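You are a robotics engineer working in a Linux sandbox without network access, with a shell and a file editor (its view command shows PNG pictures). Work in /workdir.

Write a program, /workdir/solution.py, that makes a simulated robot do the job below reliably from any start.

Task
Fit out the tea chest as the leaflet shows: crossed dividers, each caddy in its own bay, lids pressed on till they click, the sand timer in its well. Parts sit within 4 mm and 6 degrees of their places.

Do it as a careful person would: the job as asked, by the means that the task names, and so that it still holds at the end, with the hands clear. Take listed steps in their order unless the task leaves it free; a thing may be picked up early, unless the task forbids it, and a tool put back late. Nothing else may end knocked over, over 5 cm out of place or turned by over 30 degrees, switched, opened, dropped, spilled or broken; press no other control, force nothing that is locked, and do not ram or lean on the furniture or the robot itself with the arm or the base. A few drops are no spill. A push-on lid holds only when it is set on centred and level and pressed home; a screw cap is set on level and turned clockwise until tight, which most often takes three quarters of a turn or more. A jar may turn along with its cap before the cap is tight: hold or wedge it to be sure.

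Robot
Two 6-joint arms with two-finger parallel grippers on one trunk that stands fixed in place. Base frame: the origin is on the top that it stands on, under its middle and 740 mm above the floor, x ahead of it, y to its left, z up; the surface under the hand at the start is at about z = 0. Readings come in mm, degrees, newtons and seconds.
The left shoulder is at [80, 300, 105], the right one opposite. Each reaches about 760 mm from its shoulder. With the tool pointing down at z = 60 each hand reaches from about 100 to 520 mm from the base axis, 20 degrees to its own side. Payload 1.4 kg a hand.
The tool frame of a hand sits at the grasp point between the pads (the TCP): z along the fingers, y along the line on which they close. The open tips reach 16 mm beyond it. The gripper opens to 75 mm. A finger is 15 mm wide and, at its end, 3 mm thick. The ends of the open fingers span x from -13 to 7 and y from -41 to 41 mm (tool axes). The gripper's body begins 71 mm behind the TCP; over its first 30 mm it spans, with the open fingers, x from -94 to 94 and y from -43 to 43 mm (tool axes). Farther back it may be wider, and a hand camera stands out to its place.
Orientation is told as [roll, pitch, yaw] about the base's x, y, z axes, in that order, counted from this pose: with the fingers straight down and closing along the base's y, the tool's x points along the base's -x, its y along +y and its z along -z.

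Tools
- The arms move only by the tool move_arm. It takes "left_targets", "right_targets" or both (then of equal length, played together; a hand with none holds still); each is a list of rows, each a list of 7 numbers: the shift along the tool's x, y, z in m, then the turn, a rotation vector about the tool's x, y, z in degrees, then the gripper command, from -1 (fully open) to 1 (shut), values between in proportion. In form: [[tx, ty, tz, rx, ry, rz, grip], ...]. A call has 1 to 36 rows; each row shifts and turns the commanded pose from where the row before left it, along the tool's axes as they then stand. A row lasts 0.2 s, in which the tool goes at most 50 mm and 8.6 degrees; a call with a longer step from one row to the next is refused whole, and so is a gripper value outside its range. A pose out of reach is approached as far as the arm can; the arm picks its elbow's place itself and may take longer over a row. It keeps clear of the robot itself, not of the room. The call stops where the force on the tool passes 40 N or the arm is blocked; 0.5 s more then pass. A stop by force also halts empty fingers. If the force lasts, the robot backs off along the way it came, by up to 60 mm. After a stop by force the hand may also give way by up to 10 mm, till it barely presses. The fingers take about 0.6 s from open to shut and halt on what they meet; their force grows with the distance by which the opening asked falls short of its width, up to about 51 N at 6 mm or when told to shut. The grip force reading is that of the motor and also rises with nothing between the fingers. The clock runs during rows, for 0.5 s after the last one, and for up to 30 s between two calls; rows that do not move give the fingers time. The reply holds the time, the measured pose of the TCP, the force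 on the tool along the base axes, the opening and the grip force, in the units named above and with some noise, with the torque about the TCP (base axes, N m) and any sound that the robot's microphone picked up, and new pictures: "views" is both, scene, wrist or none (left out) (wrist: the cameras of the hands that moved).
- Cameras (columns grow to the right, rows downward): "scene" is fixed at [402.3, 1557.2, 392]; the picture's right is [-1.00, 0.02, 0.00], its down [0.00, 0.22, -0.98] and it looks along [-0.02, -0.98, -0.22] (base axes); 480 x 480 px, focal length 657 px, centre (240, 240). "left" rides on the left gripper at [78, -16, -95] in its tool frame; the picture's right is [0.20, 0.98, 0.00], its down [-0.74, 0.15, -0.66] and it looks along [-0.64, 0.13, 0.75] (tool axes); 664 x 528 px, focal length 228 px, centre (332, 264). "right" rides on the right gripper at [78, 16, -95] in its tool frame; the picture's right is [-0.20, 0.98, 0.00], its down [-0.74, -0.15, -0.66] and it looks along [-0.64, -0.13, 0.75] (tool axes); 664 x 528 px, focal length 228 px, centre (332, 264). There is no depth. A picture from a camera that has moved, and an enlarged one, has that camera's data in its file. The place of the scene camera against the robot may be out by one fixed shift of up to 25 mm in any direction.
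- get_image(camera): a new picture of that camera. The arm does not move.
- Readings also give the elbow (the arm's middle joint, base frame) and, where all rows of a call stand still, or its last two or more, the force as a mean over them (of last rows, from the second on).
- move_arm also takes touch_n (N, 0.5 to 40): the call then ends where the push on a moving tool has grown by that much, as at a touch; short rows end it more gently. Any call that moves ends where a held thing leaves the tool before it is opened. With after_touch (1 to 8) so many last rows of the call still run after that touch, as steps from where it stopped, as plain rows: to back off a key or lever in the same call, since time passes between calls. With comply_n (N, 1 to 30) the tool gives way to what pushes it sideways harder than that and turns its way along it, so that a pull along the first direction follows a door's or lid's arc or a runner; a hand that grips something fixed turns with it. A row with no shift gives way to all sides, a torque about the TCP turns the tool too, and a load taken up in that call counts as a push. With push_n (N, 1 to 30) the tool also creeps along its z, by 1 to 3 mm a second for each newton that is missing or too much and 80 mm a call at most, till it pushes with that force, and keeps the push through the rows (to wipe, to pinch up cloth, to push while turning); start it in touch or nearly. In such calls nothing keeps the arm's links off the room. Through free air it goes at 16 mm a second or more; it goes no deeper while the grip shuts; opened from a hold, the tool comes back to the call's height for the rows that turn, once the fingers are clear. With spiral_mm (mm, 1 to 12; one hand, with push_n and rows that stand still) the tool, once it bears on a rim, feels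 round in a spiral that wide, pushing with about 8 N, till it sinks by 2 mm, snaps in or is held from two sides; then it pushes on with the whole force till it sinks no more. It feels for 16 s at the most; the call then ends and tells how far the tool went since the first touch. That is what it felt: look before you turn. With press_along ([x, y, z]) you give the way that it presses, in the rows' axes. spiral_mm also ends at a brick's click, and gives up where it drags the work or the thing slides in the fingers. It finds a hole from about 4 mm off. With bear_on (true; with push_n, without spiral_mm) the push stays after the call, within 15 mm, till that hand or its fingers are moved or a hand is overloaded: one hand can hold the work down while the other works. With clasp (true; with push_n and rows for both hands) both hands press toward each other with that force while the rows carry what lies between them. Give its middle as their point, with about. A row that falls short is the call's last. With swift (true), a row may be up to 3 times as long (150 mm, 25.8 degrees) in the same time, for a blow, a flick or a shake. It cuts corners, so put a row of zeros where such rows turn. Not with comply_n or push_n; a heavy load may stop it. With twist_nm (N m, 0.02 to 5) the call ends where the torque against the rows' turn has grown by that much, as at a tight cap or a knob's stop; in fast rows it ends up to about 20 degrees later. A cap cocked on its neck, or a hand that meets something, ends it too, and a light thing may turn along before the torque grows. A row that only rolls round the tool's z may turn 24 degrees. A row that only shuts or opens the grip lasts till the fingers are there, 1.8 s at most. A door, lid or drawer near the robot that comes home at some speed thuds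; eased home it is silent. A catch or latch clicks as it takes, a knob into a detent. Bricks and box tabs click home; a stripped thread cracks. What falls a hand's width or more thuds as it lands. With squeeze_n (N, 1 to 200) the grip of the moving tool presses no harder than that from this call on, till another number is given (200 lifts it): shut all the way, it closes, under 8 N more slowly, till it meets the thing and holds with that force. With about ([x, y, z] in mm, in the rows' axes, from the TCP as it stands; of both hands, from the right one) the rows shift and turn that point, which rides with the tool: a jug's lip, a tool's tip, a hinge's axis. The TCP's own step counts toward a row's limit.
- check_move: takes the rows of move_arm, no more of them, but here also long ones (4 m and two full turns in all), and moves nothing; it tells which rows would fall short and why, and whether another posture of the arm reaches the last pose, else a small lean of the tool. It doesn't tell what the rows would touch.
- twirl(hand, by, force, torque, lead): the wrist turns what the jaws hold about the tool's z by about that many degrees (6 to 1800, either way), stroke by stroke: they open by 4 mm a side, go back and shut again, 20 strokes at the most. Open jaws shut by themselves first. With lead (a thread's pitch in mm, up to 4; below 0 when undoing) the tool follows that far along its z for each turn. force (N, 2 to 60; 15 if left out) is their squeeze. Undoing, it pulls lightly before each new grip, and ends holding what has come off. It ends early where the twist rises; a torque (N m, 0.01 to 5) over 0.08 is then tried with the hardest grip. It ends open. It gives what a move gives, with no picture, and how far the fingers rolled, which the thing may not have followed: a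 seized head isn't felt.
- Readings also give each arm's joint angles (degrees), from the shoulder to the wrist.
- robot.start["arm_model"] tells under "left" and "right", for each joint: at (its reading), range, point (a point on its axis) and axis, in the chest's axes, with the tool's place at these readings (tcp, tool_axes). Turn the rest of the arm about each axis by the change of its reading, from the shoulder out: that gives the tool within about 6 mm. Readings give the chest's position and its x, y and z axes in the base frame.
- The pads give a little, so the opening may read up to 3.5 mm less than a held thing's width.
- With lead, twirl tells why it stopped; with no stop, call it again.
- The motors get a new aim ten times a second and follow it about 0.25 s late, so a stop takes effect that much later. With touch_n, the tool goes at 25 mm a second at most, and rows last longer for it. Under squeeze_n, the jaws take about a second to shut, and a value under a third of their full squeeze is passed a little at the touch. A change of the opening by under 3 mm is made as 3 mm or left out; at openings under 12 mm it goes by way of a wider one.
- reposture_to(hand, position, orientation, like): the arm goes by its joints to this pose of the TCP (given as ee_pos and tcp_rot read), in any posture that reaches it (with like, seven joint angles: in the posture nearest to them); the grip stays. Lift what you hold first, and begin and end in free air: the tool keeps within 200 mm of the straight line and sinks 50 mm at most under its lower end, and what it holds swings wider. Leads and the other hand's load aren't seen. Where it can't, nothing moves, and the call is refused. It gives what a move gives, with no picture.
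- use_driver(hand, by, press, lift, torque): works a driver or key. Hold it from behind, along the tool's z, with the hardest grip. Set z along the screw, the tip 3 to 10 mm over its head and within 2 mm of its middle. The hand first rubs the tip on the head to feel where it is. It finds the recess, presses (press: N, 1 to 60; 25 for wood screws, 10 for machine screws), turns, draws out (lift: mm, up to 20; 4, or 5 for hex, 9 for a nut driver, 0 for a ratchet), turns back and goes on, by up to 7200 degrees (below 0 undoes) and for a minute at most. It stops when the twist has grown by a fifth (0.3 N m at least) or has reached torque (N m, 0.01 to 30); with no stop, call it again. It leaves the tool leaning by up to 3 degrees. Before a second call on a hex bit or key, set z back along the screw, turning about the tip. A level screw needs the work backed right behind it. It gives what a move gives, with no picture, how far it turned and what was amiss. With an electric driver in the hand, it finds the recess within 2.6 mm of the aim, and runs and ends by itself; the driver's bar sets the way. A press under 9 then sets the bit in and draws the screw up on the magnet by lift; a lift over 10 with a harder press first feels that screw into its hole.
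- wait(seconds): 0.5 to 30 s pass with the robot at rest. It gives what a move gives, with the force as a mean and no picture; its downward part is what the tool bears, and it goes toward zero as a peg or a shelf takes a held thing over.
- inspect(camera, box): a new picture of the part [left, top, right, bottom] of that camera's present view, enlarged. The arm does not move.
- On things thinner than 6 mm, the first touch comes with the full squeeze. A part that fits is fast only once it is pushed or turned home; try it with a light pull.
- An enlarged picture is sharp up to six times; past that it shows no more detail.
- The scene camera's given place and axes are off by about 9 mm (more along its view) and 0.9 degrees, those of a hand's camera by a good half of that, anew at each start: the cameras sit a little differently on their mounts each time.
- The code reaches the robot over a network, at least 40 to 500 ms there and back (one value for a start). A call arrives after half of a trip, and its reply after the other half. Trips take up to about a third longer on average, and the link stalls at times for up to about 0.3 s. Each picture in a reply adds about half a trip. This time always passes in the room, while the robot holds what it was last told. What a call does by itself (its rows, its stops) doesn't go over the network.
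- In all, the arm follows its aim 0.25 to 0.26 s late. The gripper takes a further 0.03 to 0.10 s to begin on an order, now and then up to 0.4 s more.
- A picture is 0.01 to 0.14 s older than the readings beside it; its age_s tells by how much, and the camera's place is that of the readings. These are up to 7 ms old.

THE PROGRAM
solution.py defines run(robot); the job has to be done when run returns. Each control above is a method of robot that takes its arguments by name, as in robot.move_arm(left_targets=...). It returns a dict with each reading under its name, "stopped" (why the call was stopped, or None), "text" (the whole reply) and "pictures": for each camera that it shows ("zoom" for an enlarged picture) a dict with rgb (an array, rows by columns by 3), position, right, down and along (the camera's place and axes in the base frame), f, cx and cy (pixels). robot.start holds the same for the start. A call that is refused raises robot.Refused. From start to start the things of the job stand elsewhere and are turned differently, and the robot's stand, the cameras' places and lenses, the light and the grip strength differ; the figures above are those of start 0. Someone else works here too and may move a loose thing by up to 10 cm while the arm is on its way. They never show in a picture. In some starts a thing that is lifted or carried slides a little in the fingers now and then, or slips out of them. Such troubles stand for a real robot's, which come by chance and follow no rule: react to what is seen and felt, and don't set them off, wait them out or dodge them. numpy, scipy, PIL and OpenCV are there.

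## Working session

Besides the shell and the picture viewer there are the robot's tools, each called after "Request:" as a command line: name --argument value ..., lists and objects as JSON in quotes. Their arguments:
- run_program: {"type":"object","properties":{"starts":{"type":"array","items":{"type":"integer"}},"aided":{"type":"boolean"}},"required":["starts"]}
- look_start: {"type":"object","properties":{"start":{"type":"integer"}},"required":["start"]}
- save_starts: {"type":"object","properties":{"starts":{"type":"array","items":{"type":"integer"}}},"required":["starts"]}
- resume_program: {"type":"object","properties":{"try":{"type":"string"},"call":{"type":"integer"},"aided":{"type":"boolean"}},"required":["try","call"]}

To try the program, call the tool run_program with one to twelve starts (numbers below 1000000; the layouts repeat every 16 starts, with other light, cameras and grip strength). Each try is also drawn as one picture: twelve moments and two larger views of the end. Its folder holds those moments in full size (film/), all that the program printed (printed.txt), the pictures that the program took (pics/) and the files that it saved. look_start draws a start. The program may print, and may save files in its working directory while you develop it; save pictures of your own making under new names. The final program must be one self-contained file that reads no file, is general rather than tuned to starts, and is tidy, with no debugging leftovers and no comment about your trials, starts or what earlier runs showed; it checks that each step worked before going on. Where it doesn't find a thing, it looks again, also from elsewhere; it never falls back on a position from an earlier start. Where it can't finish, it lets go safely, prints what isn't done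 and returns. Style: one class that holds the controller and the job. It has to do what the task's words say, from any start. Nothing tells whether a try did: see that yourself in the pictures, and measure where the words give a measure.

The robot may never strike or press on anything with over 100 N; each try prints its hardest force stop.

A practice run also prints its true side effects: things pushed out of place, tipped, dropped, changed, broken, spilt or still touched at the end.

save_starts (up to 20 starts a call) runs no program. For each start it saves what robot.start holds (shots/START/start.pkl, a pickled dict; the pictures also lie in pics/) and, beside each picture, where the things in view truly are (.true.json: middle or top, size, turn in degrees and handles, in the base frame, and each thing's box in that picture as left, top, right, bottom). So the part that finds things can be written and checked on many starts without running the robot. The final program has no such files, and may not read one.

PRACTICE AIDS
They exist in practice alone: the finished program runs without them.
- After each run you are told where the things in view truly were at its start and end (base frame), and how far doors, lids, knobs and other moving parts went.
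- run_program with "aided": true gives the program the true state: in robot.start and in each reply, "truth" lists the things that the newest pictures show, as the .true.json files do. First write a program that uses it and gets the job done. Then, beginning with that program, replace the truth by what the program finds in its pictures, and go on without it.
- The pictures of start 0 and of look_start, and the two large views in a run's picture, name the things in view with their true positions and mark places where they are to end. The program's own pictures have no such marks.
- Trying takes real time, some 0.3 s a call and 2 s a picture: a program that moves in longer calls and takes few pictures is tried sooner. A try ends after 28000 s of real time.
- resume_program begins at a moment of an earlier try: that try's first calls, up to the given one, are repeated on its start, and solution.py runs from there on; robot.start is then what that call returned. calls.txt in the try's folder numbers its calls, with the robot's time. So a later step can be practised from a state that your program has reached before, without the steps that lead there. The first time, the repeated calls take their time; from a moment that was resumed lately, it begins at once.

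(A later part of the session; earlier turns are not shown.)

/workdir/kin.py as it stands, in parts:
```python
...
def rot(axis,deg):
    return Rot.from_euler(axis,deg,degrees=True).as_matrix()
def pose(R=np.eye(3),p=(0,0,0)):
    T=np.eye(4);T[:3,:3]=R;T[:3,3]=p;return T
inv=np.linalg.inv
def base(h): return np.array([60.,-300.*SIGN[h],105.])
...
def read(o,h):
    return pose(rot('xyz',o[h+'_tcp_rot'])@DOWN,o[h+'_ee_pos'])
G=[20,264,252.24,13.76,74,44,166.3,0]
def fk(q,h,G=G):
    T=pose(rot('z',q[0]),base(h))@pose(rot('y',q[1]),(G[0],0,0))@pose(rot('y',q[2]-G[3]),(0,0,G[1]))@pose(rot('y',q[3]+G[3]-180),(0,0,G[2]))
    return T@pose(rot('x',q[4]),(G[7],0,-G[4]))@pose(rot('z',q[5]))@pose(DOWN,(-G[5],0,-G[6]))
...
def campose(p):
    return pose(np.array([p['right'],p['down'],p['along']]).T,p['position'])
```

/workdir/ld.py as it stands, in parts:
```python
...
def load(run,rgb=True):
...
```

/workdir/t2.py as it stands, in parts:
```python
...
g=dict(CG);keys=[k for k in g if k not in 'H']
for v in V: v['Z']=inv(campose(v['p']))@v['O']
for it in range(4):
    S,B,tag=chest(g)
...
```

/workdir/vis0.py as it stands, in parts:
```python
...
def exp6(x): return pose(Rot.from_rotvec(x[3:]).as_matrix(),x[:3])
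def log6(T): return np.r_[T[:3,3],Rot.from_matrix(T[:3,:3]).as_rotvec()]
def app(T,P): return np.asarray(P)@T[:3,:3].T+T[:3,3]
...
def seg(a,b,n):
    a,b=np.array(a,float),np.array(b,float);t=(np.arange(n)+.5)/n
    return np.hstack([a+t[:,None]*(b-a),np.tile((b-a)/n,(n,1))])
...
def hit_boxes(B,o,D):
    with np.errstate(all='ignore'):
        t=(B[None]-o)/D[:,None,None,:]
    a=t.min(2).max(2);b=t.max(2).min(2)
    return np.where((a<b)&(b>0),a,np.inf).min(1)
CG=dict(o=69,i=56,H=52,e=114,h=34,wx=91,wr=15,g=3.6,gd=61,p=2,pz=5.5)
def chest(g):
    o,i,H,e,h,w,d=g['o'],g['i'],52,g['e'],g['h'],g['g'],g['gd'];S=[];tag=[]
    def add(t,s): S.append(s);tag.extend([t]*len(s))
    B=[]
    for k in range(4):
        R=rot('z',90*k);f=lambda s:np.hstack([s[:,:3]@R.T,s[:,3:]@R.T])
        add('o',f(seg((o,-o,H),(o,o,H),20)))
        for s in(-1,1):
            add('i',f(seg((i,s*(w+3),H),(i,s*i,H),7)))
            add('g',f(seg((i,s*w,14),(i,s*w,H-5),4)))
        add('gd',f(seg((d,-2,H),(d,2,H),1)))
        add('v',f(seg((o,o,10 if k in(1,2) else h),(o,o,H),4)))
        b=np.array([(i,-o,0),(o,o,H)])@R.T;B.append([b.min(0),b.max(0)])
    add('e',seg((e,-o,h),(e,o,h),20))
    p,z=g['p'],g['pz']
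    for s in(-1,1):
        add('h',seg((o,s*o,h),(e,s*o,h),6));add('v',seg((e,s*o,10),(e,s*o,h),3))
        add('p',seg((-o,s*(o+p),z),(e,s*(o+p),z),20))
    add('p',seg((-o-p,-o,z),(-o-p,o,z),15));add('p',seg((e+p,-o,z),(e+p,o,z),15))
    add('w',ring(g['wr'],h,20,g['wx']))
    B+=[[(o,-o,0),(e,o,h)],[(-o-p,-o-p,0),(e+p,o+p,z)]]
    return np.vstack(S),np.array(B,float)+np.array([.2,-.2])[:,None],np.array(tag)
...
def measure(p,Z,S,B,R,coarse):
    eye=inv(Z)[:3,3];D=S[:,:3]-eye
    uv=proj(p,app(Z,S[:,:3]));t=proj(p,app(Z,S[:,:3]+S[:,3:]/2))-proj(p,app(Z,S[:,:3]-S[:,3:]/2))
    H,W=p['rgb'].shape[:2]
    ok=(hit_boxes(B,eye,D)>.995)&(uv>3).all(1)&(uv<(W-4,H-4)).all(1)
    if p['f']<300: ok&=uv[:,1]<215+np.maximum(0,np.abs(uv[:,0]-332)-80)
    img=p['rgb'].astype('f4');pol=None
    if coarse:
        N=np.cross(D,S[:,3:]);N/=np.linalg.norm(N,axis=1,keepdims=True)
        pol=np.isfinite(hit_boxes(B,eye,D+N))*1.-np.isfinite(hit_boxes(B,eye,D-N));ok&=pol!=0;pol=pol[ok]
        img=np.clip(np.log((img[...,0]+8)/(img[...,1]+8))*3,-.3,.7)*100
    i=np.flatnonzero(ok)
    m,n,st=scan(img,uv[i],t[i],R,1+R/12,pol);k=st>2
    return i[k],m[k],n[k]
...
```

View /workdir/v/a.png

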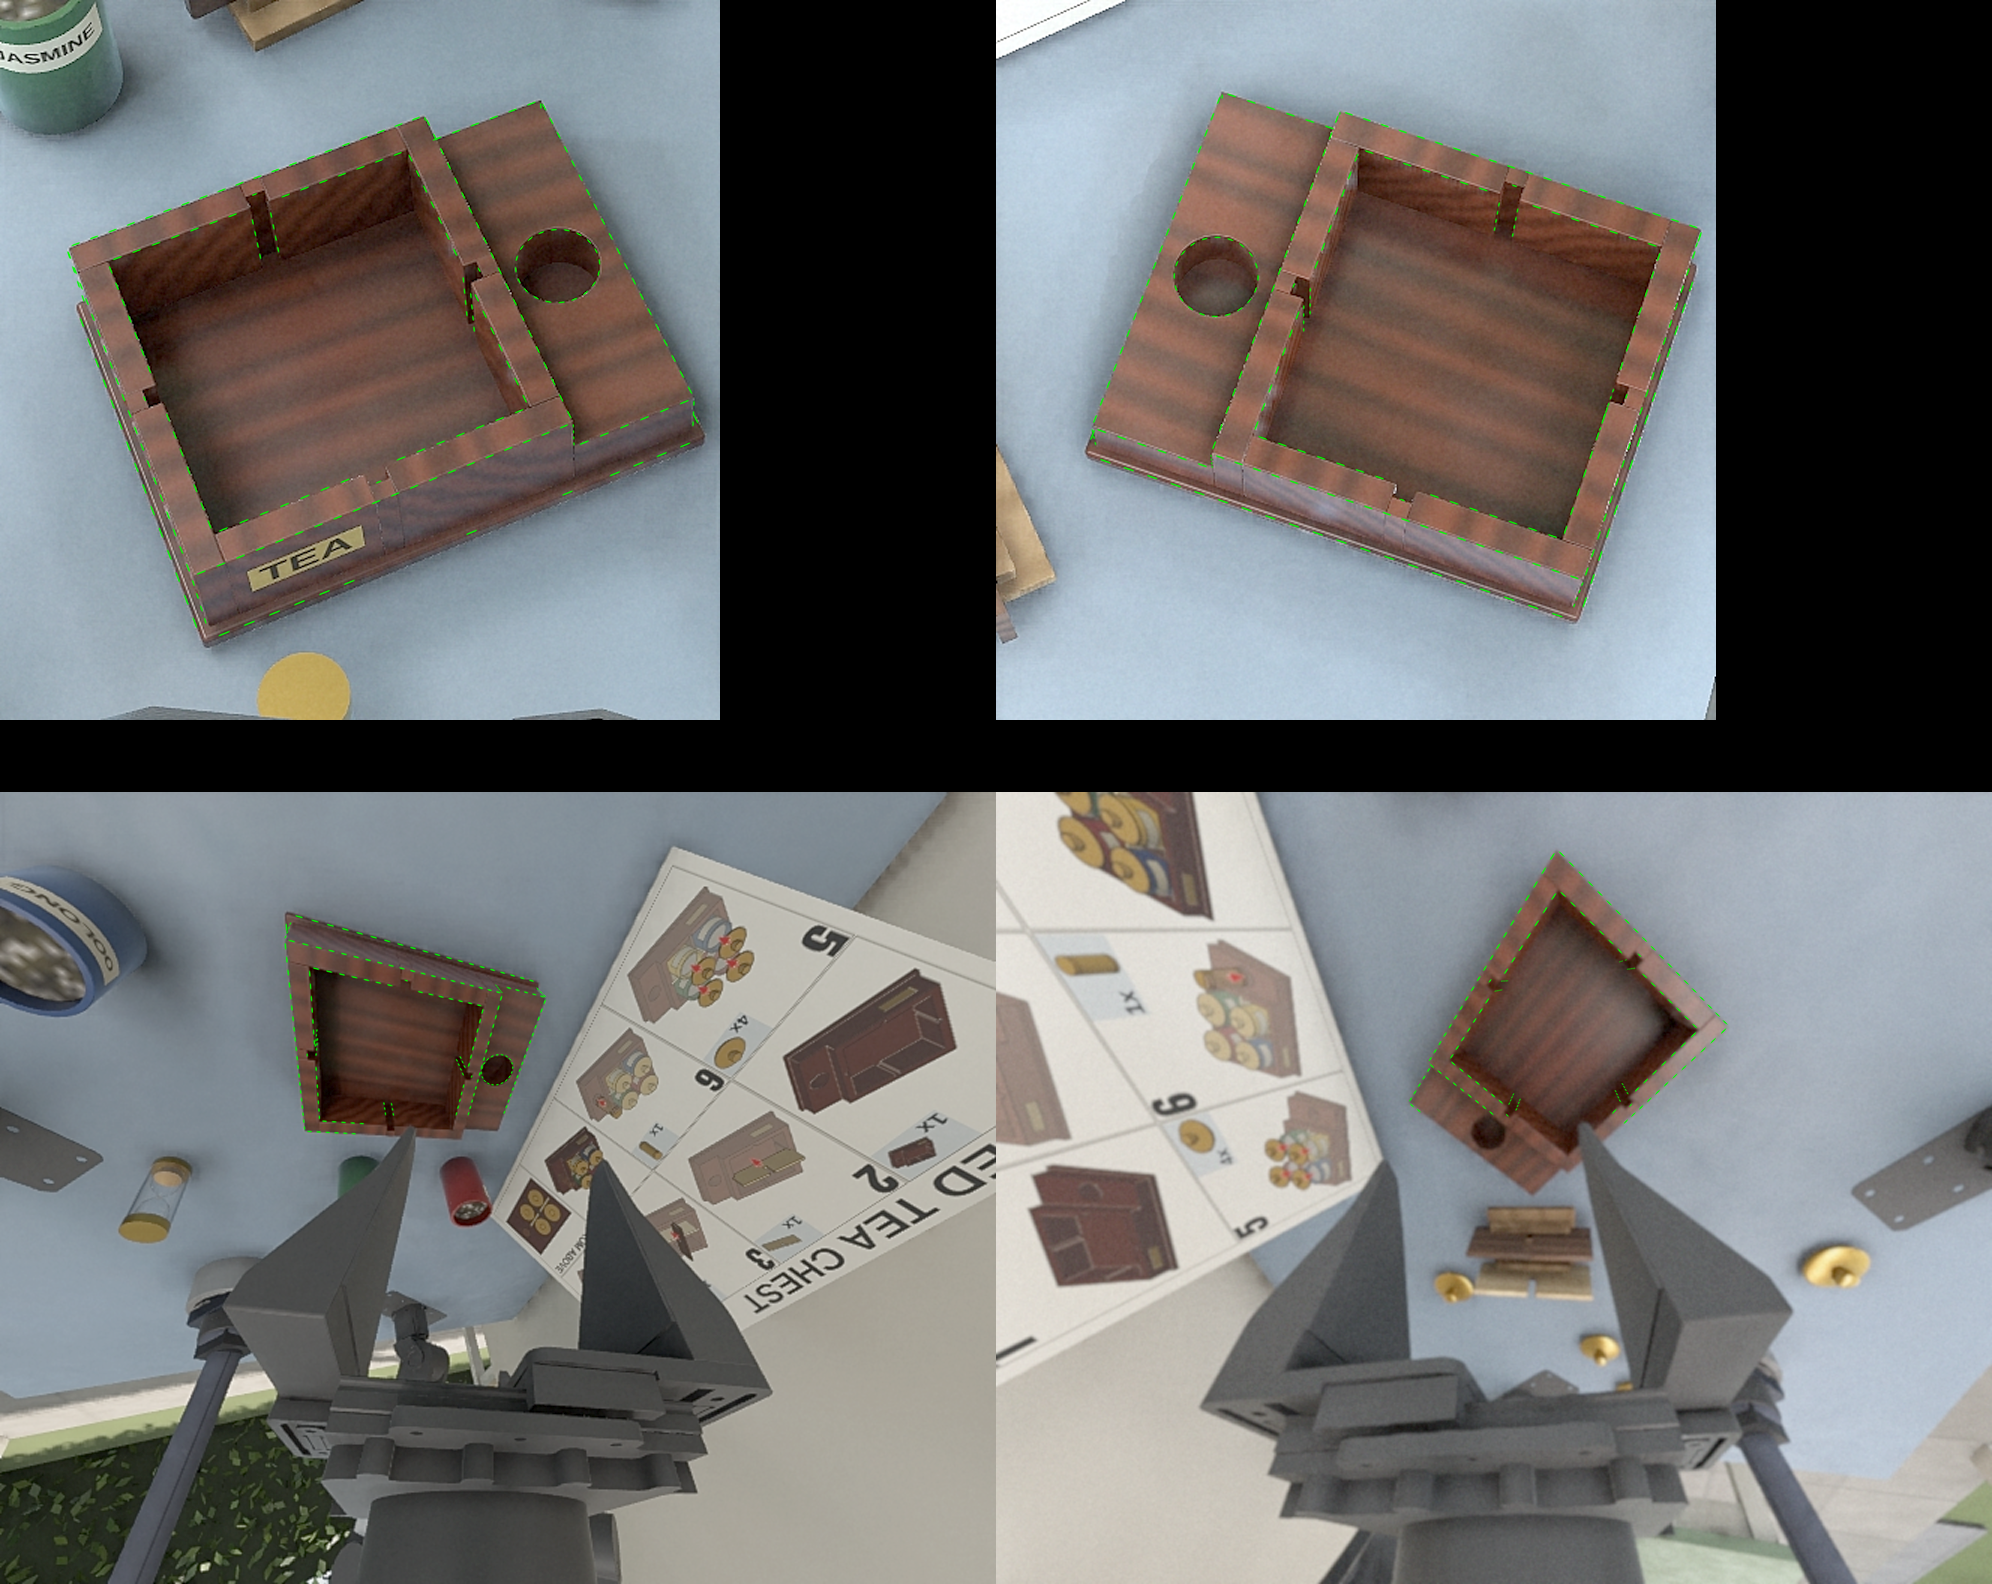

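```bash
cd /workdir && python3 - <<'E'
s=open('vis0.py').read()
s=s.replace("CG=dict(o=69,i=56,H=52,e=114,h=34,wx=91,wr=15,g=3.6,gd=61,p=2,pz=5.5)","CG=dict(o=67.5,i=56.4,H=52,e=112.8,h=34,wx=90.6,wr=15,g=3.5,gd=61.3,p=3,pz=7.5,p0=.5)")
s=s.replace("""        add('p',seg((-o,s*(o+p),z),(e,s*(o+p),z),20))
    add('p',seg((-o-p,-o,z),(-o-p,o,z),15));add('p',seg((e+p,-o,z),(e+p,o,z),15))""","""    for z in (g['p0'],z):
        for s in(-1,1): add('p',seg((-o,s*(o+p),z),(e,s*(o+p),z),20))
        add('p',seg((-o-p,-o,z),(-o-p,o,z),15));add('p',seg((e+p,-o,z),(e+p,o,z),15))""")
s=s.replace("[(-o-p,-o-p,0),","[(-o-p,-o-p,g['p0']),").replace(">.995",">.9995")
s=s.replace("    i=np.flatnonzero(ok)\n","""    else:
        N=np.cross(D,S[:,3:]);N/=np.linalg.norm(N,axis=1,keepdims=True)*2
        ok&=(S[:,2]>9)|(np.isfinite(hit_boxes(B,eye,D+N))!=np.isfinite(hit_boxes(B,eye,D-N)))
    i=np.flatnonzero(ok)
""")
open('vis0.py','w').write(s)
E
sed -i 's/for it in range(4)/for it in range(8)/' t2.py; python3 t2.py | tail -3 | cut -c1-300
cat > t3.py <<'E'
from vis0 import *
import pickle
from scipy.optimize import least_squares
np.set_printoptions(suppress=True,linewidth=200,precision=2)
V=pickle.load(open('cal.pkl','rb'))
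def frames(q,h):
    F=[pose(rot('z',q[0]),base(h))]
    for T in [pose(rot('y',q[1]),(G[0],0,0)),pose(rot('y',q[2]-G[3]),(0,0,G[1])),pose(rot('y',q[3]+G[3]-180),(0,0,G[2])),pose(rot('x',q[4]),(0,0,-G[4])),pose(rot('z',q[5]))]: F.append(F[-1]@T)
    return F
def tau(q,h):
    F=frames(q,h);ax=[2,1,1,1,0,2];ms=[(1,1.4,(0,0,132)),(2,1.0,(0,0,126)),(3,.45,(50,0,-60)),(4,.4,(0,0,0)),(5,.7,(0,0,-80))]
    return np.array([sum(np.cross(app(F[k],c)-F[j][:3,3],(0,0,-m*.00981))@F[j][:3,ax[j]] for k,m,c in ms if k>=j) for j in range(6)])
for run in ['006_start11','006_start12','006_start0','006_start13']:
    W=[v for v in V if v['run']==run and v['q'] is not None];h=W[0]['h']
    M=exp6(np.mean([log6(inv(fk(v['q'],h))@campose(v['p'])) for v in W],0))
    pq=W[0]['q']
    for v in W: v['tau']=tau(v['q'],h);v['L']=np.linalg.cholesky(inv(inv(v['A'])*.5**2+np.diag([.1]*3+[.0003]*3)**2)).T;v['dir']=np.sign(v['q']-pq);pq=v['q'];v['M']=inv(fk(v['q'],h))@campose(v['p'])
    def res(x,use,raw=False):
        out=[]
        for v in W:
            q=v['q']+x[:6]+x[16:22]*v['tau']+x[22:28]*v['dir']+x[28:34]*np.tanh(v['tau']*20)*[0,0,0,1,1,0]+x[34:40]*v['q']/100
            C=fk(q,h)@v['M']@exp6(x[6:12]*[1,1,1,.01745,.01745,.01745])
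            Z=v['Z']@pose(p=(0,0,52));Z[:3,3]*=1+x[15]/100;Z=Z@pose(p=(0,0,-52))
            e=log6(inv(Z)@inv(C)@v['O']@pose(rot('z',x[14]),(x[12],x[13],0)))
            out.append(e*[1,1,1,57.3,57.3,57.3] if raw else v['L']@e)
        if raw: return np.array(out)
        sg=np.r_[[3]*6,[5]*3,[.5]*3,.4,.4,.3,2,[1 if 'c' in use else 1e-4]*6,[1 if 'b' in use else 1e-4]*6,[1 if 'g' in use else 1e-4]*6,[2 if 's' in use else 1e-4]*6]
        return np.r_[np.concatenate(out),x/sg]
    print(run,len(W),'raw',np.sqrt((res(np.zeros(40),'',1)**2).mean(0)))
    for use in ('','c','cbg','cbgs'):
        r=least_squares(res,np.zeros(40),args=(use,),max_nfev=8);x=r.x
        print(' ',use,round(r.cost),res(x,use,1).std(0),'off',x[:6],'cam',x[6:12],'obj',x[12:16])
        if use in('c','cbgs'): print('       c',x[16:22],'b',x[22:28],'g',x[31:33],'s',x[34:])
E
python3 t3.py
```

```text
{'o': 67.5, 'i': 56.42, 'H': 52.0, 'e': 112.97, 'h': 33.99, 'wx': 90.84, 'wr': 15.03, 'g': 3.54, 'gd': 61.39, 'p': 3.75, 'pz': 3.02, 'p0': 2.94}
{'o': 67.5, 'i': 56.43, 'H': 52.0, 'e': 112.97, 'h': 33.98, 'wx': 90.84, 'wr': 15.03, 'g': 3.55, 'gd': 61.39, 'p': 3.77, 'pz': 3.09, 'p0': 3.06}
0.19 0.25 0.15 0.12 0.18 0.13 0.12 0.19 0.25 0.15 0.14 0.20 0.15 0.25 0.12 0.14 0.13 0.14 0.14 0.16 0.18 0.10 0.18 0.15 0.19 0.13 0.44 0.13 0.20 0.17 0.21 0.16 0.24 0.23 0.22 0.18 0.17 0.15 0.56 0.25 0.20 0.24 0.18 0.19 0.22 0.18 0.19 0.24 0.17 0.27 0.55 0.20 0.27 0.24 0.15 0.13 0.14 0.26 0.13 0.12 
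006_start11 24 raw [8.13 7.8  6.7  2.18 1.22 1.1 ]
   1308 [0.5  0.64 0.57 0.76 0.22 0.2 ] off [-0.68 -0.29  0.75  0.14  2.57  0.68] cam [-4.67  1.07 -7.29 -0.39 -0.18 -0.18] obj [-3.32 -0.81 -0.48 -0.74]
  c 1281 [0.52 0.62 0.57 0.75 0.22 0.2 ] off [-0.7  -0.38  2.1  -0.14  2.59  0.69] cam [-4.72  2.03 -8.14 -0.38 -0.17 -0.18] obj [-3.86 -0.97 -0.47 -0.79]
       c [-0.    0.   -0.17 -0.03 -0.25 -0.  ] b [-0. -0.  0. -0. -0. -0.] g [-0.  0.] s [-0. -0.  0.  0.  0. -0.]
  cbg 893 [0.38 0.57 0.52 0.75 0.19 0.11] off [-0.62  0.05  1.24  0.12  2.49  0.68] cam [-4.73  0.85 -7.51 -0.55 -0.17 -0.2 ] obj [-2.49 -0.58 -0.43 -0.68]
  cbgs 826 [0.37 0.51 0.57 0.74 0.19 0.1 ] off [-0.58  0.21 -0.9  -1.19  2.52  0.57] cam [-4.89  1.68 -9.74 -0.49 -0.13 -0.26] obj [-1.41 -0.26 -0.47  0.23]
       c [0.   0.   0.02 0.21 0.89 0.  ] b [-0.12 -0.02 -0.03 -0.05 -0.06 -0.05] g [-0.12  0.06] s [ 0.17  0.6   1.13  1.79  1.94 -0.1 ]
006_start12 24 raw [27.18 14.14 11.72  5.37  4.77  2.33]
   7289 [1.75 1.02 1.   1.17 0.49 0.36] off [-1.14  0.67  0.38  5.98 -1.91 -3.  ] cam [ 1.55  0.98  1.9   0.47  1.   -0.42] obj [-10.39  20.06  -1.17  -0.81]
  c 6162 [1.78 0.88 0.78 0.99 0.56 0.36] off [-1.13  2.84 -6.84  7.88 -1.89 -2.5 ] cam [ 2.74 -5.71  6.68  0.41  0.66 -0.11] obj [-7.64 14.93 -1.13  0.14]
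       c [-0.   -0.2   0.69  0.21  1.63  0.  ] b [-0. -0.  0. -0. -0. -0.] g [0. 0.] s [-0. -0.  0.  0. -0. -0.]
  cbg 4799 [1.62 0.62 0.94 0.99 0.61 0.25] off [-1.    3.89 -9.48  7.69 -2.05 -2.76] cam [ 2.04 -7.26  7.37  0.33  0.87 -0.27] obj [-5.97 11.75 -1.02  0.84]
  cbgs 4532 [1.58 0.73 0.98 1.02 0.61 0.23] off [ -1.15   7.14 -18.22   6.02  -2.01  -2.93] cam [ 1.54 -7.15  3.52  0.43  0.99 -0.43] obj [-4.38  8.8  -1.03  3.48]
       c [-0.   -0.7   1.71  0.21 -3.17  0.  ] b [-0.14  0.09  0.1  -0.01 -0.06 -0.15] g [0.69 0.16] s [ 0.41  8.46  2.93  3.45 -3.11 -0.18]
006_start0 24 raw [4.85 7.95 7.36 1.15 0.69 0.64]
   1085 [0.74 0.49 0.72 0.51 0.3  0.18] off [-0.18 -0.51  0.88  0.34  0.63  0.07] cam [ 1.24  3.44 -8.8   0.24 -0.59 -0.12] obj [ 1.69 -4.04  0.35 -0.88]
  c 1078 [0.74 0.49 0.7  0.52 0.29 0.18] off [-0.18 -0.53  1.59  0.14  0.63  0.08] cam [ 1.25  4.07 -9.42  0.25 -0.6  -0.11] obj [ 1.73 -4.16  0.33 -0.89]
       c [-0.    0.   -0.09 -0.01 -0.29 -0.  ] b [-0. -0.  0. -0. -0. -0.] g [0. 0.] s [-0. -0.  0.  0.  0. -0.]
  cbg 655 [0.54 0.35 0.61 0.51 0.26 0.08] off [-0.11 -0.25  0.64  0.35  0.54 -0.37] cam [ 0.11  3.17 -8.96  0.15 -0.28 -0.42] obj [ 1.3  -3.01  0.38 -0.71]
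  cbgs 554 [0.47 0.33 0.65 0.54 0.25 0.08] off [-0.09  0.9  -3.38 -0.88  0.55 -0.27] cam [  0.45   3.53 -11.27   0.23  -0.36  -0.32] obj [ 0.44 -0.87  0.31  0.73]
       c [ 0.   -0.13  0.29  0.17  0.67 -0.  ] b [-0.11 -0.04 -0.02 -0.02 -0.09 -0.04] g [-0.06  0.1 ] s [ 0.27  3.16  1.69  2.09  1.82 -0.05]
006_start13 24 raw [5.71 7.46 4.04 1.18 2.2  0.85]
   13230 [0.86 1.23 2.91 0.72 2.02 0.81] off [-0.47  0.14  0.51 -0.88  0.7  -0.05] cam [-3.35  1.5   3.87 -0.99  0.91 -0.55] obj [-0.52 -0.1   0.24 -0.32]
  c 12239 [0.79 1.16 2.47 0.74 1.87 0.8 ] off [-0.49 -1.93  7.38 -2.67  0.74  0.12] cam [-3.17  7.43  1.2  -0.88  0.88 -0.44] obj [ 6.35  2.23  0.29 -1.97]
       c [ 0.    0.22 -0.69  0.1  -1.04 -0.  ] b [-0. -0.  0. -0. -0. -0.] g [-0.  0.] s [-0. -0.  0.  0.  0. -0.]
  cbg 10622 [0.67 0.95 2.47 0.77 1.84 0.66] off [-0.44 -1.68  7.89 -2.28  0.64 -0.12] cam [-3.53  5.77  2.92 -1.11  1.05 -0.62] obj [ 5.67  2.01  0.32 -2.44]
  cbgs 10211 [0.66 0.88 2.47 0.78 1.79 0.63] off [-0.53 -3.93  6.63 -5.24  0.63  0.03] cam [-3.26  8.84 -1.68 -0.93  0.93 -0.5 ] obj [ 5.13  1.84  0.33 -1.1 ]
       c [-0.    0.65 -0.8   0.59  4.39  0.  ] b [-0.2  -0.16 -0.11 -0.11 -0.05 -0.21] g [-0.62  0.11] s [ 0.78 -4.34  1.51  3.31  6.61 -0.23]
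```

```bash
cd /workdir && cat > t4.py <<'E'
exec(open('t3.py').read().split('for run in')[0])
for run in ['006_start11','006_start12','006_start0','006_start13']:
    W=[v for v in V if v['run']==run and v['q'] is not None];h=W[0]['h']
    pq=W[0]['q']
    for v in W: v['tau']=tau(v['q'],h);v['L']=np.linalg.cholesky(inv(inv(v['A'])*.5**2+np.diag([.1]*3+[.0003]*3)**2)).T;v['dir']=np.sign(v['q']-pq);pq=v['q'];v['M']=inv(fk(v['q'],h))@campose(v['p'])
    U=np.array([1,1,1,.01745,.01745,.01745])
    def res(x,use,raw=False):
        out=[]
        for v in W:
            q=v['q']+x[:6]+x[16:22]*v['tau']+x[22:28]*v['dir']
            C=fk(q,h)@v['M']@exp6(x[6:12]*U)
            Z=v['Z']@pose(p=(0,0,52));Z[:3,3]*=1+x[15]/100;Z=Z@pose(p=(0,0,-52))
            e=log6(inv(Z)@inv(C)@pose(rot('xyz',[x[29],x[30],x[14]])@v['O'][:3,:3],v['O'][:3,3]+(x[12],x[13],x[28])))
            r=v['L']@e
            out.append(e/U if raw else r/(1+r@r/12)**.35)
        if raw: return np.array(out)
        sg=np.r_[[3]*6,[5]*3,[.5]*3,[20 if 't' in use else .4]*2,.3,2,[1 if 'c' in use else 1e-4]*6,[1 if 'b' in use else 1e-4]*6,20 if 't' in use else 1e-4,[2 if 'r' in use else 1e-4]*2]
        return np.r_[np.concatenate(out),x/sg]
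    print(run)
    x=np.zeros(31)
    for use in ('','cb','cbt','cbtr'):
        r=least_squares(res,x,args=(use,),max_nfev=15);x=r.x;E=res(x,use,1)
        print(' ',use,round(r.cost),np.median(abs(E),0),'off',x[:6],'cam',x[6:12],'obj',x[12:16],x[28:])
        if use in('cbtr',): print('       c',x[16:22],'b',x[22:28]);print('      ',np.linalg.norm(E[:,3:],axis=1).round(1))
E
python3 t4.py
```

```text
006_start11
   245 [0.27 0.45 0.48 0.34 0.15 0.14] off [-0.66 -0.23  0.32  0.34  2.52  0.76] cam [-4.67 -0.07 -5.89 -0.32 -0.18 -0.06] obj [-1.5   0.85 -0.46 -0.68] [-0. -0.  0.]
  cb 181 [0.19 0.35 0.29 0.21 0.13 0.08] off [-0.64  0.26 -0.09  0.37  2.52  0.75] cam [-4.43 -0.29 -6.25 -0.48 -0.26 -0.11] obj [-0.82  0.55 -0.5  -0.67] [ 0. -0.  0.]
  cbt 159 [0.18 0.24 0.31 0.18 0.1  0.09] off [-0.11 -0.54  0.65  0.69  2.55  0.71] cam [-4.45  2.38 -8.07 -0.5  -0.27 -0.13] obj [-2.87  4.95 -0.   -1.21] [ 4.66 -0.    0.  ]
  cbtr 145 [0.17 0.21 0.23 0.18 0.09 0.04] off [-0.13  0.08  0.21  0.61  2.44  0.77] cam [-4.43  0.47 -6.38 -0.57 -0.25 -0.13] obj [-3.66  4.47 -0.   -1.04] [-1.15  0.05  0.72]
       c [ 0.    0.03  0.02  0.07  0.2  -0.  ] b [-0.14 -0.03 -0.02 -0.04 -0.1  -0.13]
       [0.4 0.4 0.2 0.  0.1 0.7 0.3 0.  0.2 0.2 0.4 0.  0.2 0.1 0.2 0.4 0.3 0.3 0.2 0.3 0.3 1.1 0.2 3.4]
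006_start12
   636 [2.02 1.57 2.48 0.65 0.33 0.18] off [-0.92  3.69 -5.26  7.69 -2.33 -1.72] cam [ 3.8  -7.72  6.24  0.7   0.37  0.24] obj [-2.06 -0.76 -0.61  0.85] [-0.  0. -0.]
  cb 404 [1.03 0.61 1.04 0.68 0.57 0.1 ] off [-1.08  6.97 -9.33  7.95 -2.02 -1.68] cam [ 3.92 -7.38  2.01  0.3   0.28  0.19] obj [-1.28 -0.32 -0.83  2.72] [-0.  0. -0.]
  cbt 224 [0.43 0.24 0.29 0.13 0.22 0.06] off [-0.13 -0.17 -1.19  7.07 -1.82 -1.87] cam [4.06 1.24 0.43 0.1  0.35 0.25] obj [-26.94  -5.56  -0.01  -0.97] [6.79 0.   0.  ]
  cbtr 216 [0.45 0.27 0.36 0.16 0.17 0.07] off [-0.1  -0.09 -0.72  6.94 -1.74 -1.9 ] cam [3.88 1.5  0.65 0.19 0.36 0.28] obj [-26.97  -4.75  -0.01  -0.98] [6.27 0.26 0.12]
       c [0.   0.01 0.14 0.02 0.37 0.  ] b [-0.17 -0.08 -0.01 -0.04 -0.07 -0.06]
       [0.3 0.5 0.2 0.1 0.2 0.3 0.  0.4 0.4 0.2 5.7 0.1 0.1 0.2 0.3 0.2 0.4 0.1 0.6 0.2 0.5 0.4 2.  0.2]
006_start0
   249 [0.52 0.38 0.38 0.2  0.26 0.14] off [-0.18 -0.31  0.32  0.53  0.63 -0.17] cam [ 0.44  2.45 -8.    0.3  -0.35 -0.28] obj [-1.96  0.43  0.37 -0.58] [-0. -0. -0.]
  cb 180 [0.55 0.27 0.23 0.13 0.19 0.06] off [-0.14  0.31 -0.65  0.58  0.61 -0.14] cam [ 0.4   2.72 -8.74  0.21 -0.35 -0.35] obj [-0.83  0.09  0.45 -0.29] [ 0. -0.  0.]
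  cbt 157 [0.31 0.21 0.22 0.16 0.14 0.08] off [-0.55 -0.76 -0.13  1.02  0.61 -0.18] cam [  0.39   6.01 -10.7    0.23  -0.35  -0.34] obj [-5.84 -0.83  0.01 -0.96] [ 6. -0.  0.]
  cbtr 129 [0.33 0.14 0.19 0.12 0.11 0.03] off [-0.54  0.37 -0.58  0.91  0.43 -0.09] cam [ 0.66  3.02 -8.12  0.11 -0.39 -0.33] obj [-7.43 -1.29  0.01 -0.64] [-4.4   0.1   1.25]
       c [-0.    0.04  0.14  0.19  0.86  0.  ] b [-0.15  0.    0.02 -0.   -0.09 -0.06]
       [2.3 0.5 0.2 0.1 0.2 0.1 0.1 0.2 0.3 0.2 0.2 0.1 0.4 0.1 0.  0.2 0.4 0.3 0.1 0.1 0.2 0.2 1.  0.8]
006_start13
   304 [0.29 0.53 0.45 0.3  0.16 0.24] off [-0.42 -0.69  1.18 -1.24  0.69  0.97] cam [-0.77  2.48  5.88 -0.58  0.16  0.09] obj [ 0.35  0.03  0.23 -0.57] [0. 0. 0.]
  cb 225 [0.18 0.38 0.15 0.28 0.23 0.07] off [-0.33 -0.84  1.76 -1.49  0.62  0.83] cam [-0.98  2.72  5.55 -0.66  0.2   0.11] obj [ 0.18  0.    0.16 -0.75] [0. 0. 0.]
  cbt 221 [0.15 0.39 0.22 0.27 0.2  0.06] off [-0.47 -0.65  0.63 -0.94  0.6   0.84] cam [-0.88  3.38  4.67 -0.64  0.18  0.1 ] obj [ 0.72 -0.79  0.01 -0.59] [2.76 0.   0.  ]
  cbtr 183 [0.17 0.3  0.29 0.14 0.12 0.06] off [-0.28 -0.04  0.93 -1.    0.68  0.57] cam [-1.18  2.14  6.75 -0.73  0.19  0.11] obj [-2.59  0.02  0.   -0.98] [-3.82  0.11  1.09]
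       c [-0.    0.07  0.01  0.13  0.41  0.  ] b [-0.14 -0.04 -0.04 -0.04 -0.12 -0.21]
       [ 0.2  0.5  0.6  0.1  0.1  0.4  0.3  0.3  0.1  0.1 10.8  0.1  0.2  0.1  0.1  0.3  0.3  0.3  0.4  0.1  0.8  0.1  0.6  0.7]
```

```bash
cd /workdir && cat > t5.py <<'E'
exec(open('t3.py').read().split('for run in')[0])
from PIL import Image
import sys
runs=['006_start11','006_start12','006_start0','006_start13']
U=np.array([1,1,1,.01745,.01745,.01745])
init={'006_start11':[-.11,-.54,.65,.69,2.55,.71,-4.45,2.38,-8.07,-.5,-.27,-.13,-2.87,4.95,4.66],'006_start12':[-.13,-.17,-1.19+1.2,7.07,-1.82,-1.87,4.06,1.24,.43,.1,.35,.25,-26.94,-5.56,6.79],
'006_start0':[-.55,-.76,.8,1.02,.61,-.18,.39,6,-10.7,.23,-.35,-.34,-5.84,-.83,6],'006_start13':[-.47,-.65,.63,-.94,.6,.84,-.88,3.38,4.67,-.64,.18,.1,.72,-.79,2.76]}
g=dict(o=66.9,i=55.9,H=52,e=112,h=34,wx=90,wr=14.9,g=3.5,gd=60.9,p=3.9,pz=5.5,p0=2.2);keys=[k for k in g if k not in('H','pz')]
W=[v for v in V if v['q'] is not None]
pq=0
for v in W:
    h=v['h'];v['tau']=tau(v['q'],h);v['dir']=np.sign(v['q']-pq);pq=v['q'];v['M']=inv(fk(v['q'],h))@campose(v['p']);v['p']['rgb']=np.array(Image.open(v['p']['file']).convert('RGB'))
    v['L']=np.linalg.cholesky(inv(inv(v['A'])*.5**2+np.diag([.1]*3+[.0003]*3)**2)).T
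tm=np.mean([v['tau'] for v in W],0)
def pred(v,x):
    q=v['q']+x[:6]+x[17:23]*(v['tau']-tm)+x[23:29]*v['dir']+np.r_[0,0,0,x[29:31],0]*np.tanh(v['tau']*20)
    return inv(fk(q,v['h'])@v['M']@exp6(x[6:12]*U))@pose(rot('xy',x[15:17])@v['O'][:3,:3],v['O'][:3,3]+x[12:15])
sg=np.r_[[3]*6,[5]*3,[.5]*3,30,30,30,1,1,[.5]*6,[.3]*6,.3,.3]
X={}
for run in runs:
    def res(x):
        R=[v['L']@log6(inv(v['Z'])@pred(v,x)) for v in W if v['run']==run]
        return np.r_[np.concatenate([r/(1+r@r/12)**.35 for r in R]),x/sg]
    X[run]=least_squares(res,np.r_[init[run],np.zeros(16)],max_nfev=8).x
lens=np.zeros(4)
def pj(p,C,l):
    u=C[:,:2]/C[:,2:];return p['f']*u*(1+l[0]/100+l[1]/100*(u**2).sum(1,keepdims=True))+(p['cx']-.5+l[2],p['cy']-.5+l[3])
N=len(keys)+4
for it in range(7):
    S,B,tag=chest(g);dS=[chest({**g,k:g[k]+.01})[0] for k in keys];A=np.zeros((N+124,)*2);b=np.zeros(N+124);st=[];own=[]
    for v in W:
        x=X[v['run']];Z=pred(v,x);i,m,n=measure(v['p'],Z,S,B,4 if it<2 else 2,it<1)
        f=lambda S_,Z,l=lens:(pj(v['p'],app(Z,S_[i,:3]),l)*n).sum(1)
        f0=f(S,Z);r=(m*n).sum(1)-f0;w=1/(1+(r/(1.5 if it<3 else .6))**2);J=np.zeros((len(r),N+124));k=N+31*runs.index(v['run'])
        J[:,:N]=np.array([f(d,Z)-f0 for d in dS]+[f(S,Z,lens+e*.01)-f0 for e in np.eye(4)]).T/.01
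        J[:,k:k+31]=np.array([f(S,pred(v,x+e*.01))-f0 for e in np.eye(31)]).T/.01
        J*=w[:,None];A+=J.T@J;b+=J.T@(r*w);st.append(np.median(abs(r)))
        if it==6: own.append(log6(inv(Z)@fit(v['p'],Z,S,B,((2,0),(1.5,0)))[0])/U)
    P=np.r_[np.full(N,.01),np.tile(1/sg**2,4)];xs=np.r_[np.zeros(N),np.concatenate([X[r] for r in runs])]
    if len(sys.argv)>1: P[N-4:N]=1e9
    d=np.linalg.solve(A+np.diag(P),b-P*xs)
    for k,e in zip(keys,d): g[k]+=e
    lens=lens+d[N-4:N]
    for j,r in enumerate(runs): X[r]=X[r]+d[N+31*j:N+31*j+31]
print({k:round(float(x),2) for k,x in g.items()},lens,np.array(st).reshape(4,-1).mean(1),np.max(st))
print('own',np.std(own,0),np.abs(own).max(0))
for r in runs: x=X[r];print(r,'off',x[:6],'cam',x[6:12],'t',x[12:17],'\n    c',x[17:23],'b',x[23:29],x[29:])
E
time python3 t5.py; python3 t5.py nolens
```

```text
{'o': 66.97, 'i': 55.99, 'H': 52.0, 'e': 112.17, 'h': 34.13, 'wx': 90.21, 'wr': 14.91, 'g': 3.47, 'gd': 60.89, 'p': 4.02, 'pz': 5.5, 'p0': 4.9} [-0.25  0.09  0.22 -0.86] [0.26 0.4  0.29 0.28] 1.4325244585430994
own [0.52 0.52 0.53 0.26 0.22 0.08] [2.52 1.81 1.81 0.71 0.94 0.24]
006_start11 off [-0.3   0.42  0.24  0.62  2.43  0.9 ] cam [-4.16 -0.13 -5.73 -0.46 -0.23 -0.16] t [-3.61  3.43 -2.39  0.12  0.8 ] 
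    c [0.   0.02 0.09 0.08 0.1  0.  ] b [-0.15  0.01  0.   -0.02 -0.09 -0.1 ] [0.01 0.06]
006_start12 off [ 0.02  0.32 -0.26  6.9  -1.71 -2.01] cam [4.26 0.25 1.34 0.29 0.3  0.27] t [-26.18  -3.14   4.69   0.42   0.2 ] 
    c [ 0.   -0.04  0.13  0.14 -0.41  0.  ] b [-0.15 -0.07  0.04 -0.   -0.01 -0.06] [0.07 0.2 ]
006_start0 off [-0.51  0.32  0.4   0.87  0.44 -0.14] cam [ 0.82  3.14 -7.5   0.28 -0.38 -0.36] t [-7.02 -1.16 -3.39 -0.    0.97] 
    c [0.   0.04 0.1  0.2  0.13 0.  ] b [-0.16 -0.01  0.01 -0.   -0.08 -0.02] [0.01 0.1 ]
006_start13 off [-0.19  0.63  0.98 -1.07  0.72  0.5 ] cam [-1.13  1.61  7.47 -0.55  0.16  0.13] t [-2.15  0.9  -6.18  0.09  1.31] 
    c [0.   0.04 0.04 0.12 0.48 0.  ] b [-0.12 -0.02 -0.02 -0.03 -0.08 -0.14] [-0.01  0.03]
{'o': 66.91, 'i': 55.93, 'H': 52.0, 'e': 112.09, 'h': 34.13, 'wx': 90.13, 'wr': 14.91, 'g': 3.46, 'gd': 60.84, 'p': 3.97, 'pz': 5.5, 'p0': 4.9} [-0. -0.  0. -0.] [0.26 0.39 0.29 0.28] 0.871689217424688
own [0.46 0.45 0.48 0.24 0.2  0.09] [2.24 1.84 1.87 0.71 0.81 0.28]
006_start11 off [-0.31  0.42  0.13  0.72  2.43  0.91] cam [-4.16  0.3  -6.27 -0.57 -0.27 -0.17] t [-3.75  3.4  -1.89  0.12  0.83] 
    c [0.   0.02 0.15 0.03 0.08 0.  ] b [-0.15  0.01  0.01 -0.02 -0.09 -0.1 ] [0.01 0.06]
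006_start12 off [ 0.03  0.37 -0.3   6.95 -1.7  -2.03] cam [4.22 0.78 0.65 0.17 0.26 0.24] t [-26.43  -3.2    5.     0.39   0.27] 
    c [ 0.   -0.03  0.15  0.08 -0.45  0.  ] b [-0.15 -0.07  0.03 -0.01 -0.01 -0.07] [0.07 0.19]
006_start0 off [-0.51  0.35  0.31  0.96  0.43 -0.15] cam [ 0.81  3.67 -8.17  0.16 -0.42 -0.38] t [-7.25 -1.14 -2.94  0.01  1.03] 
    c [0.   0.05 0.14 0.15 0.09 0.  ] b [-0.16 -0.02  0.   -0.   -0.08 -0.01] [0.01 0.1 ]
006_start13 off [-0.2   0.61  0.89 -0.97  0.72  0.5 ] cam [-1.16  1.91  6.91 -0.69  0.14  0.11] t [-2.33  0.81 -5.6   0.09  1.32] 
    c [0.   0.05 0.07 0.07 0.44 0.  ] b [-0.12 -0.02 -0.02 -0.03 -0.08 -0.15] [-0.01  0.04]
real	0m11.108s
user	0m16.860s
sys	0m0.179s
```

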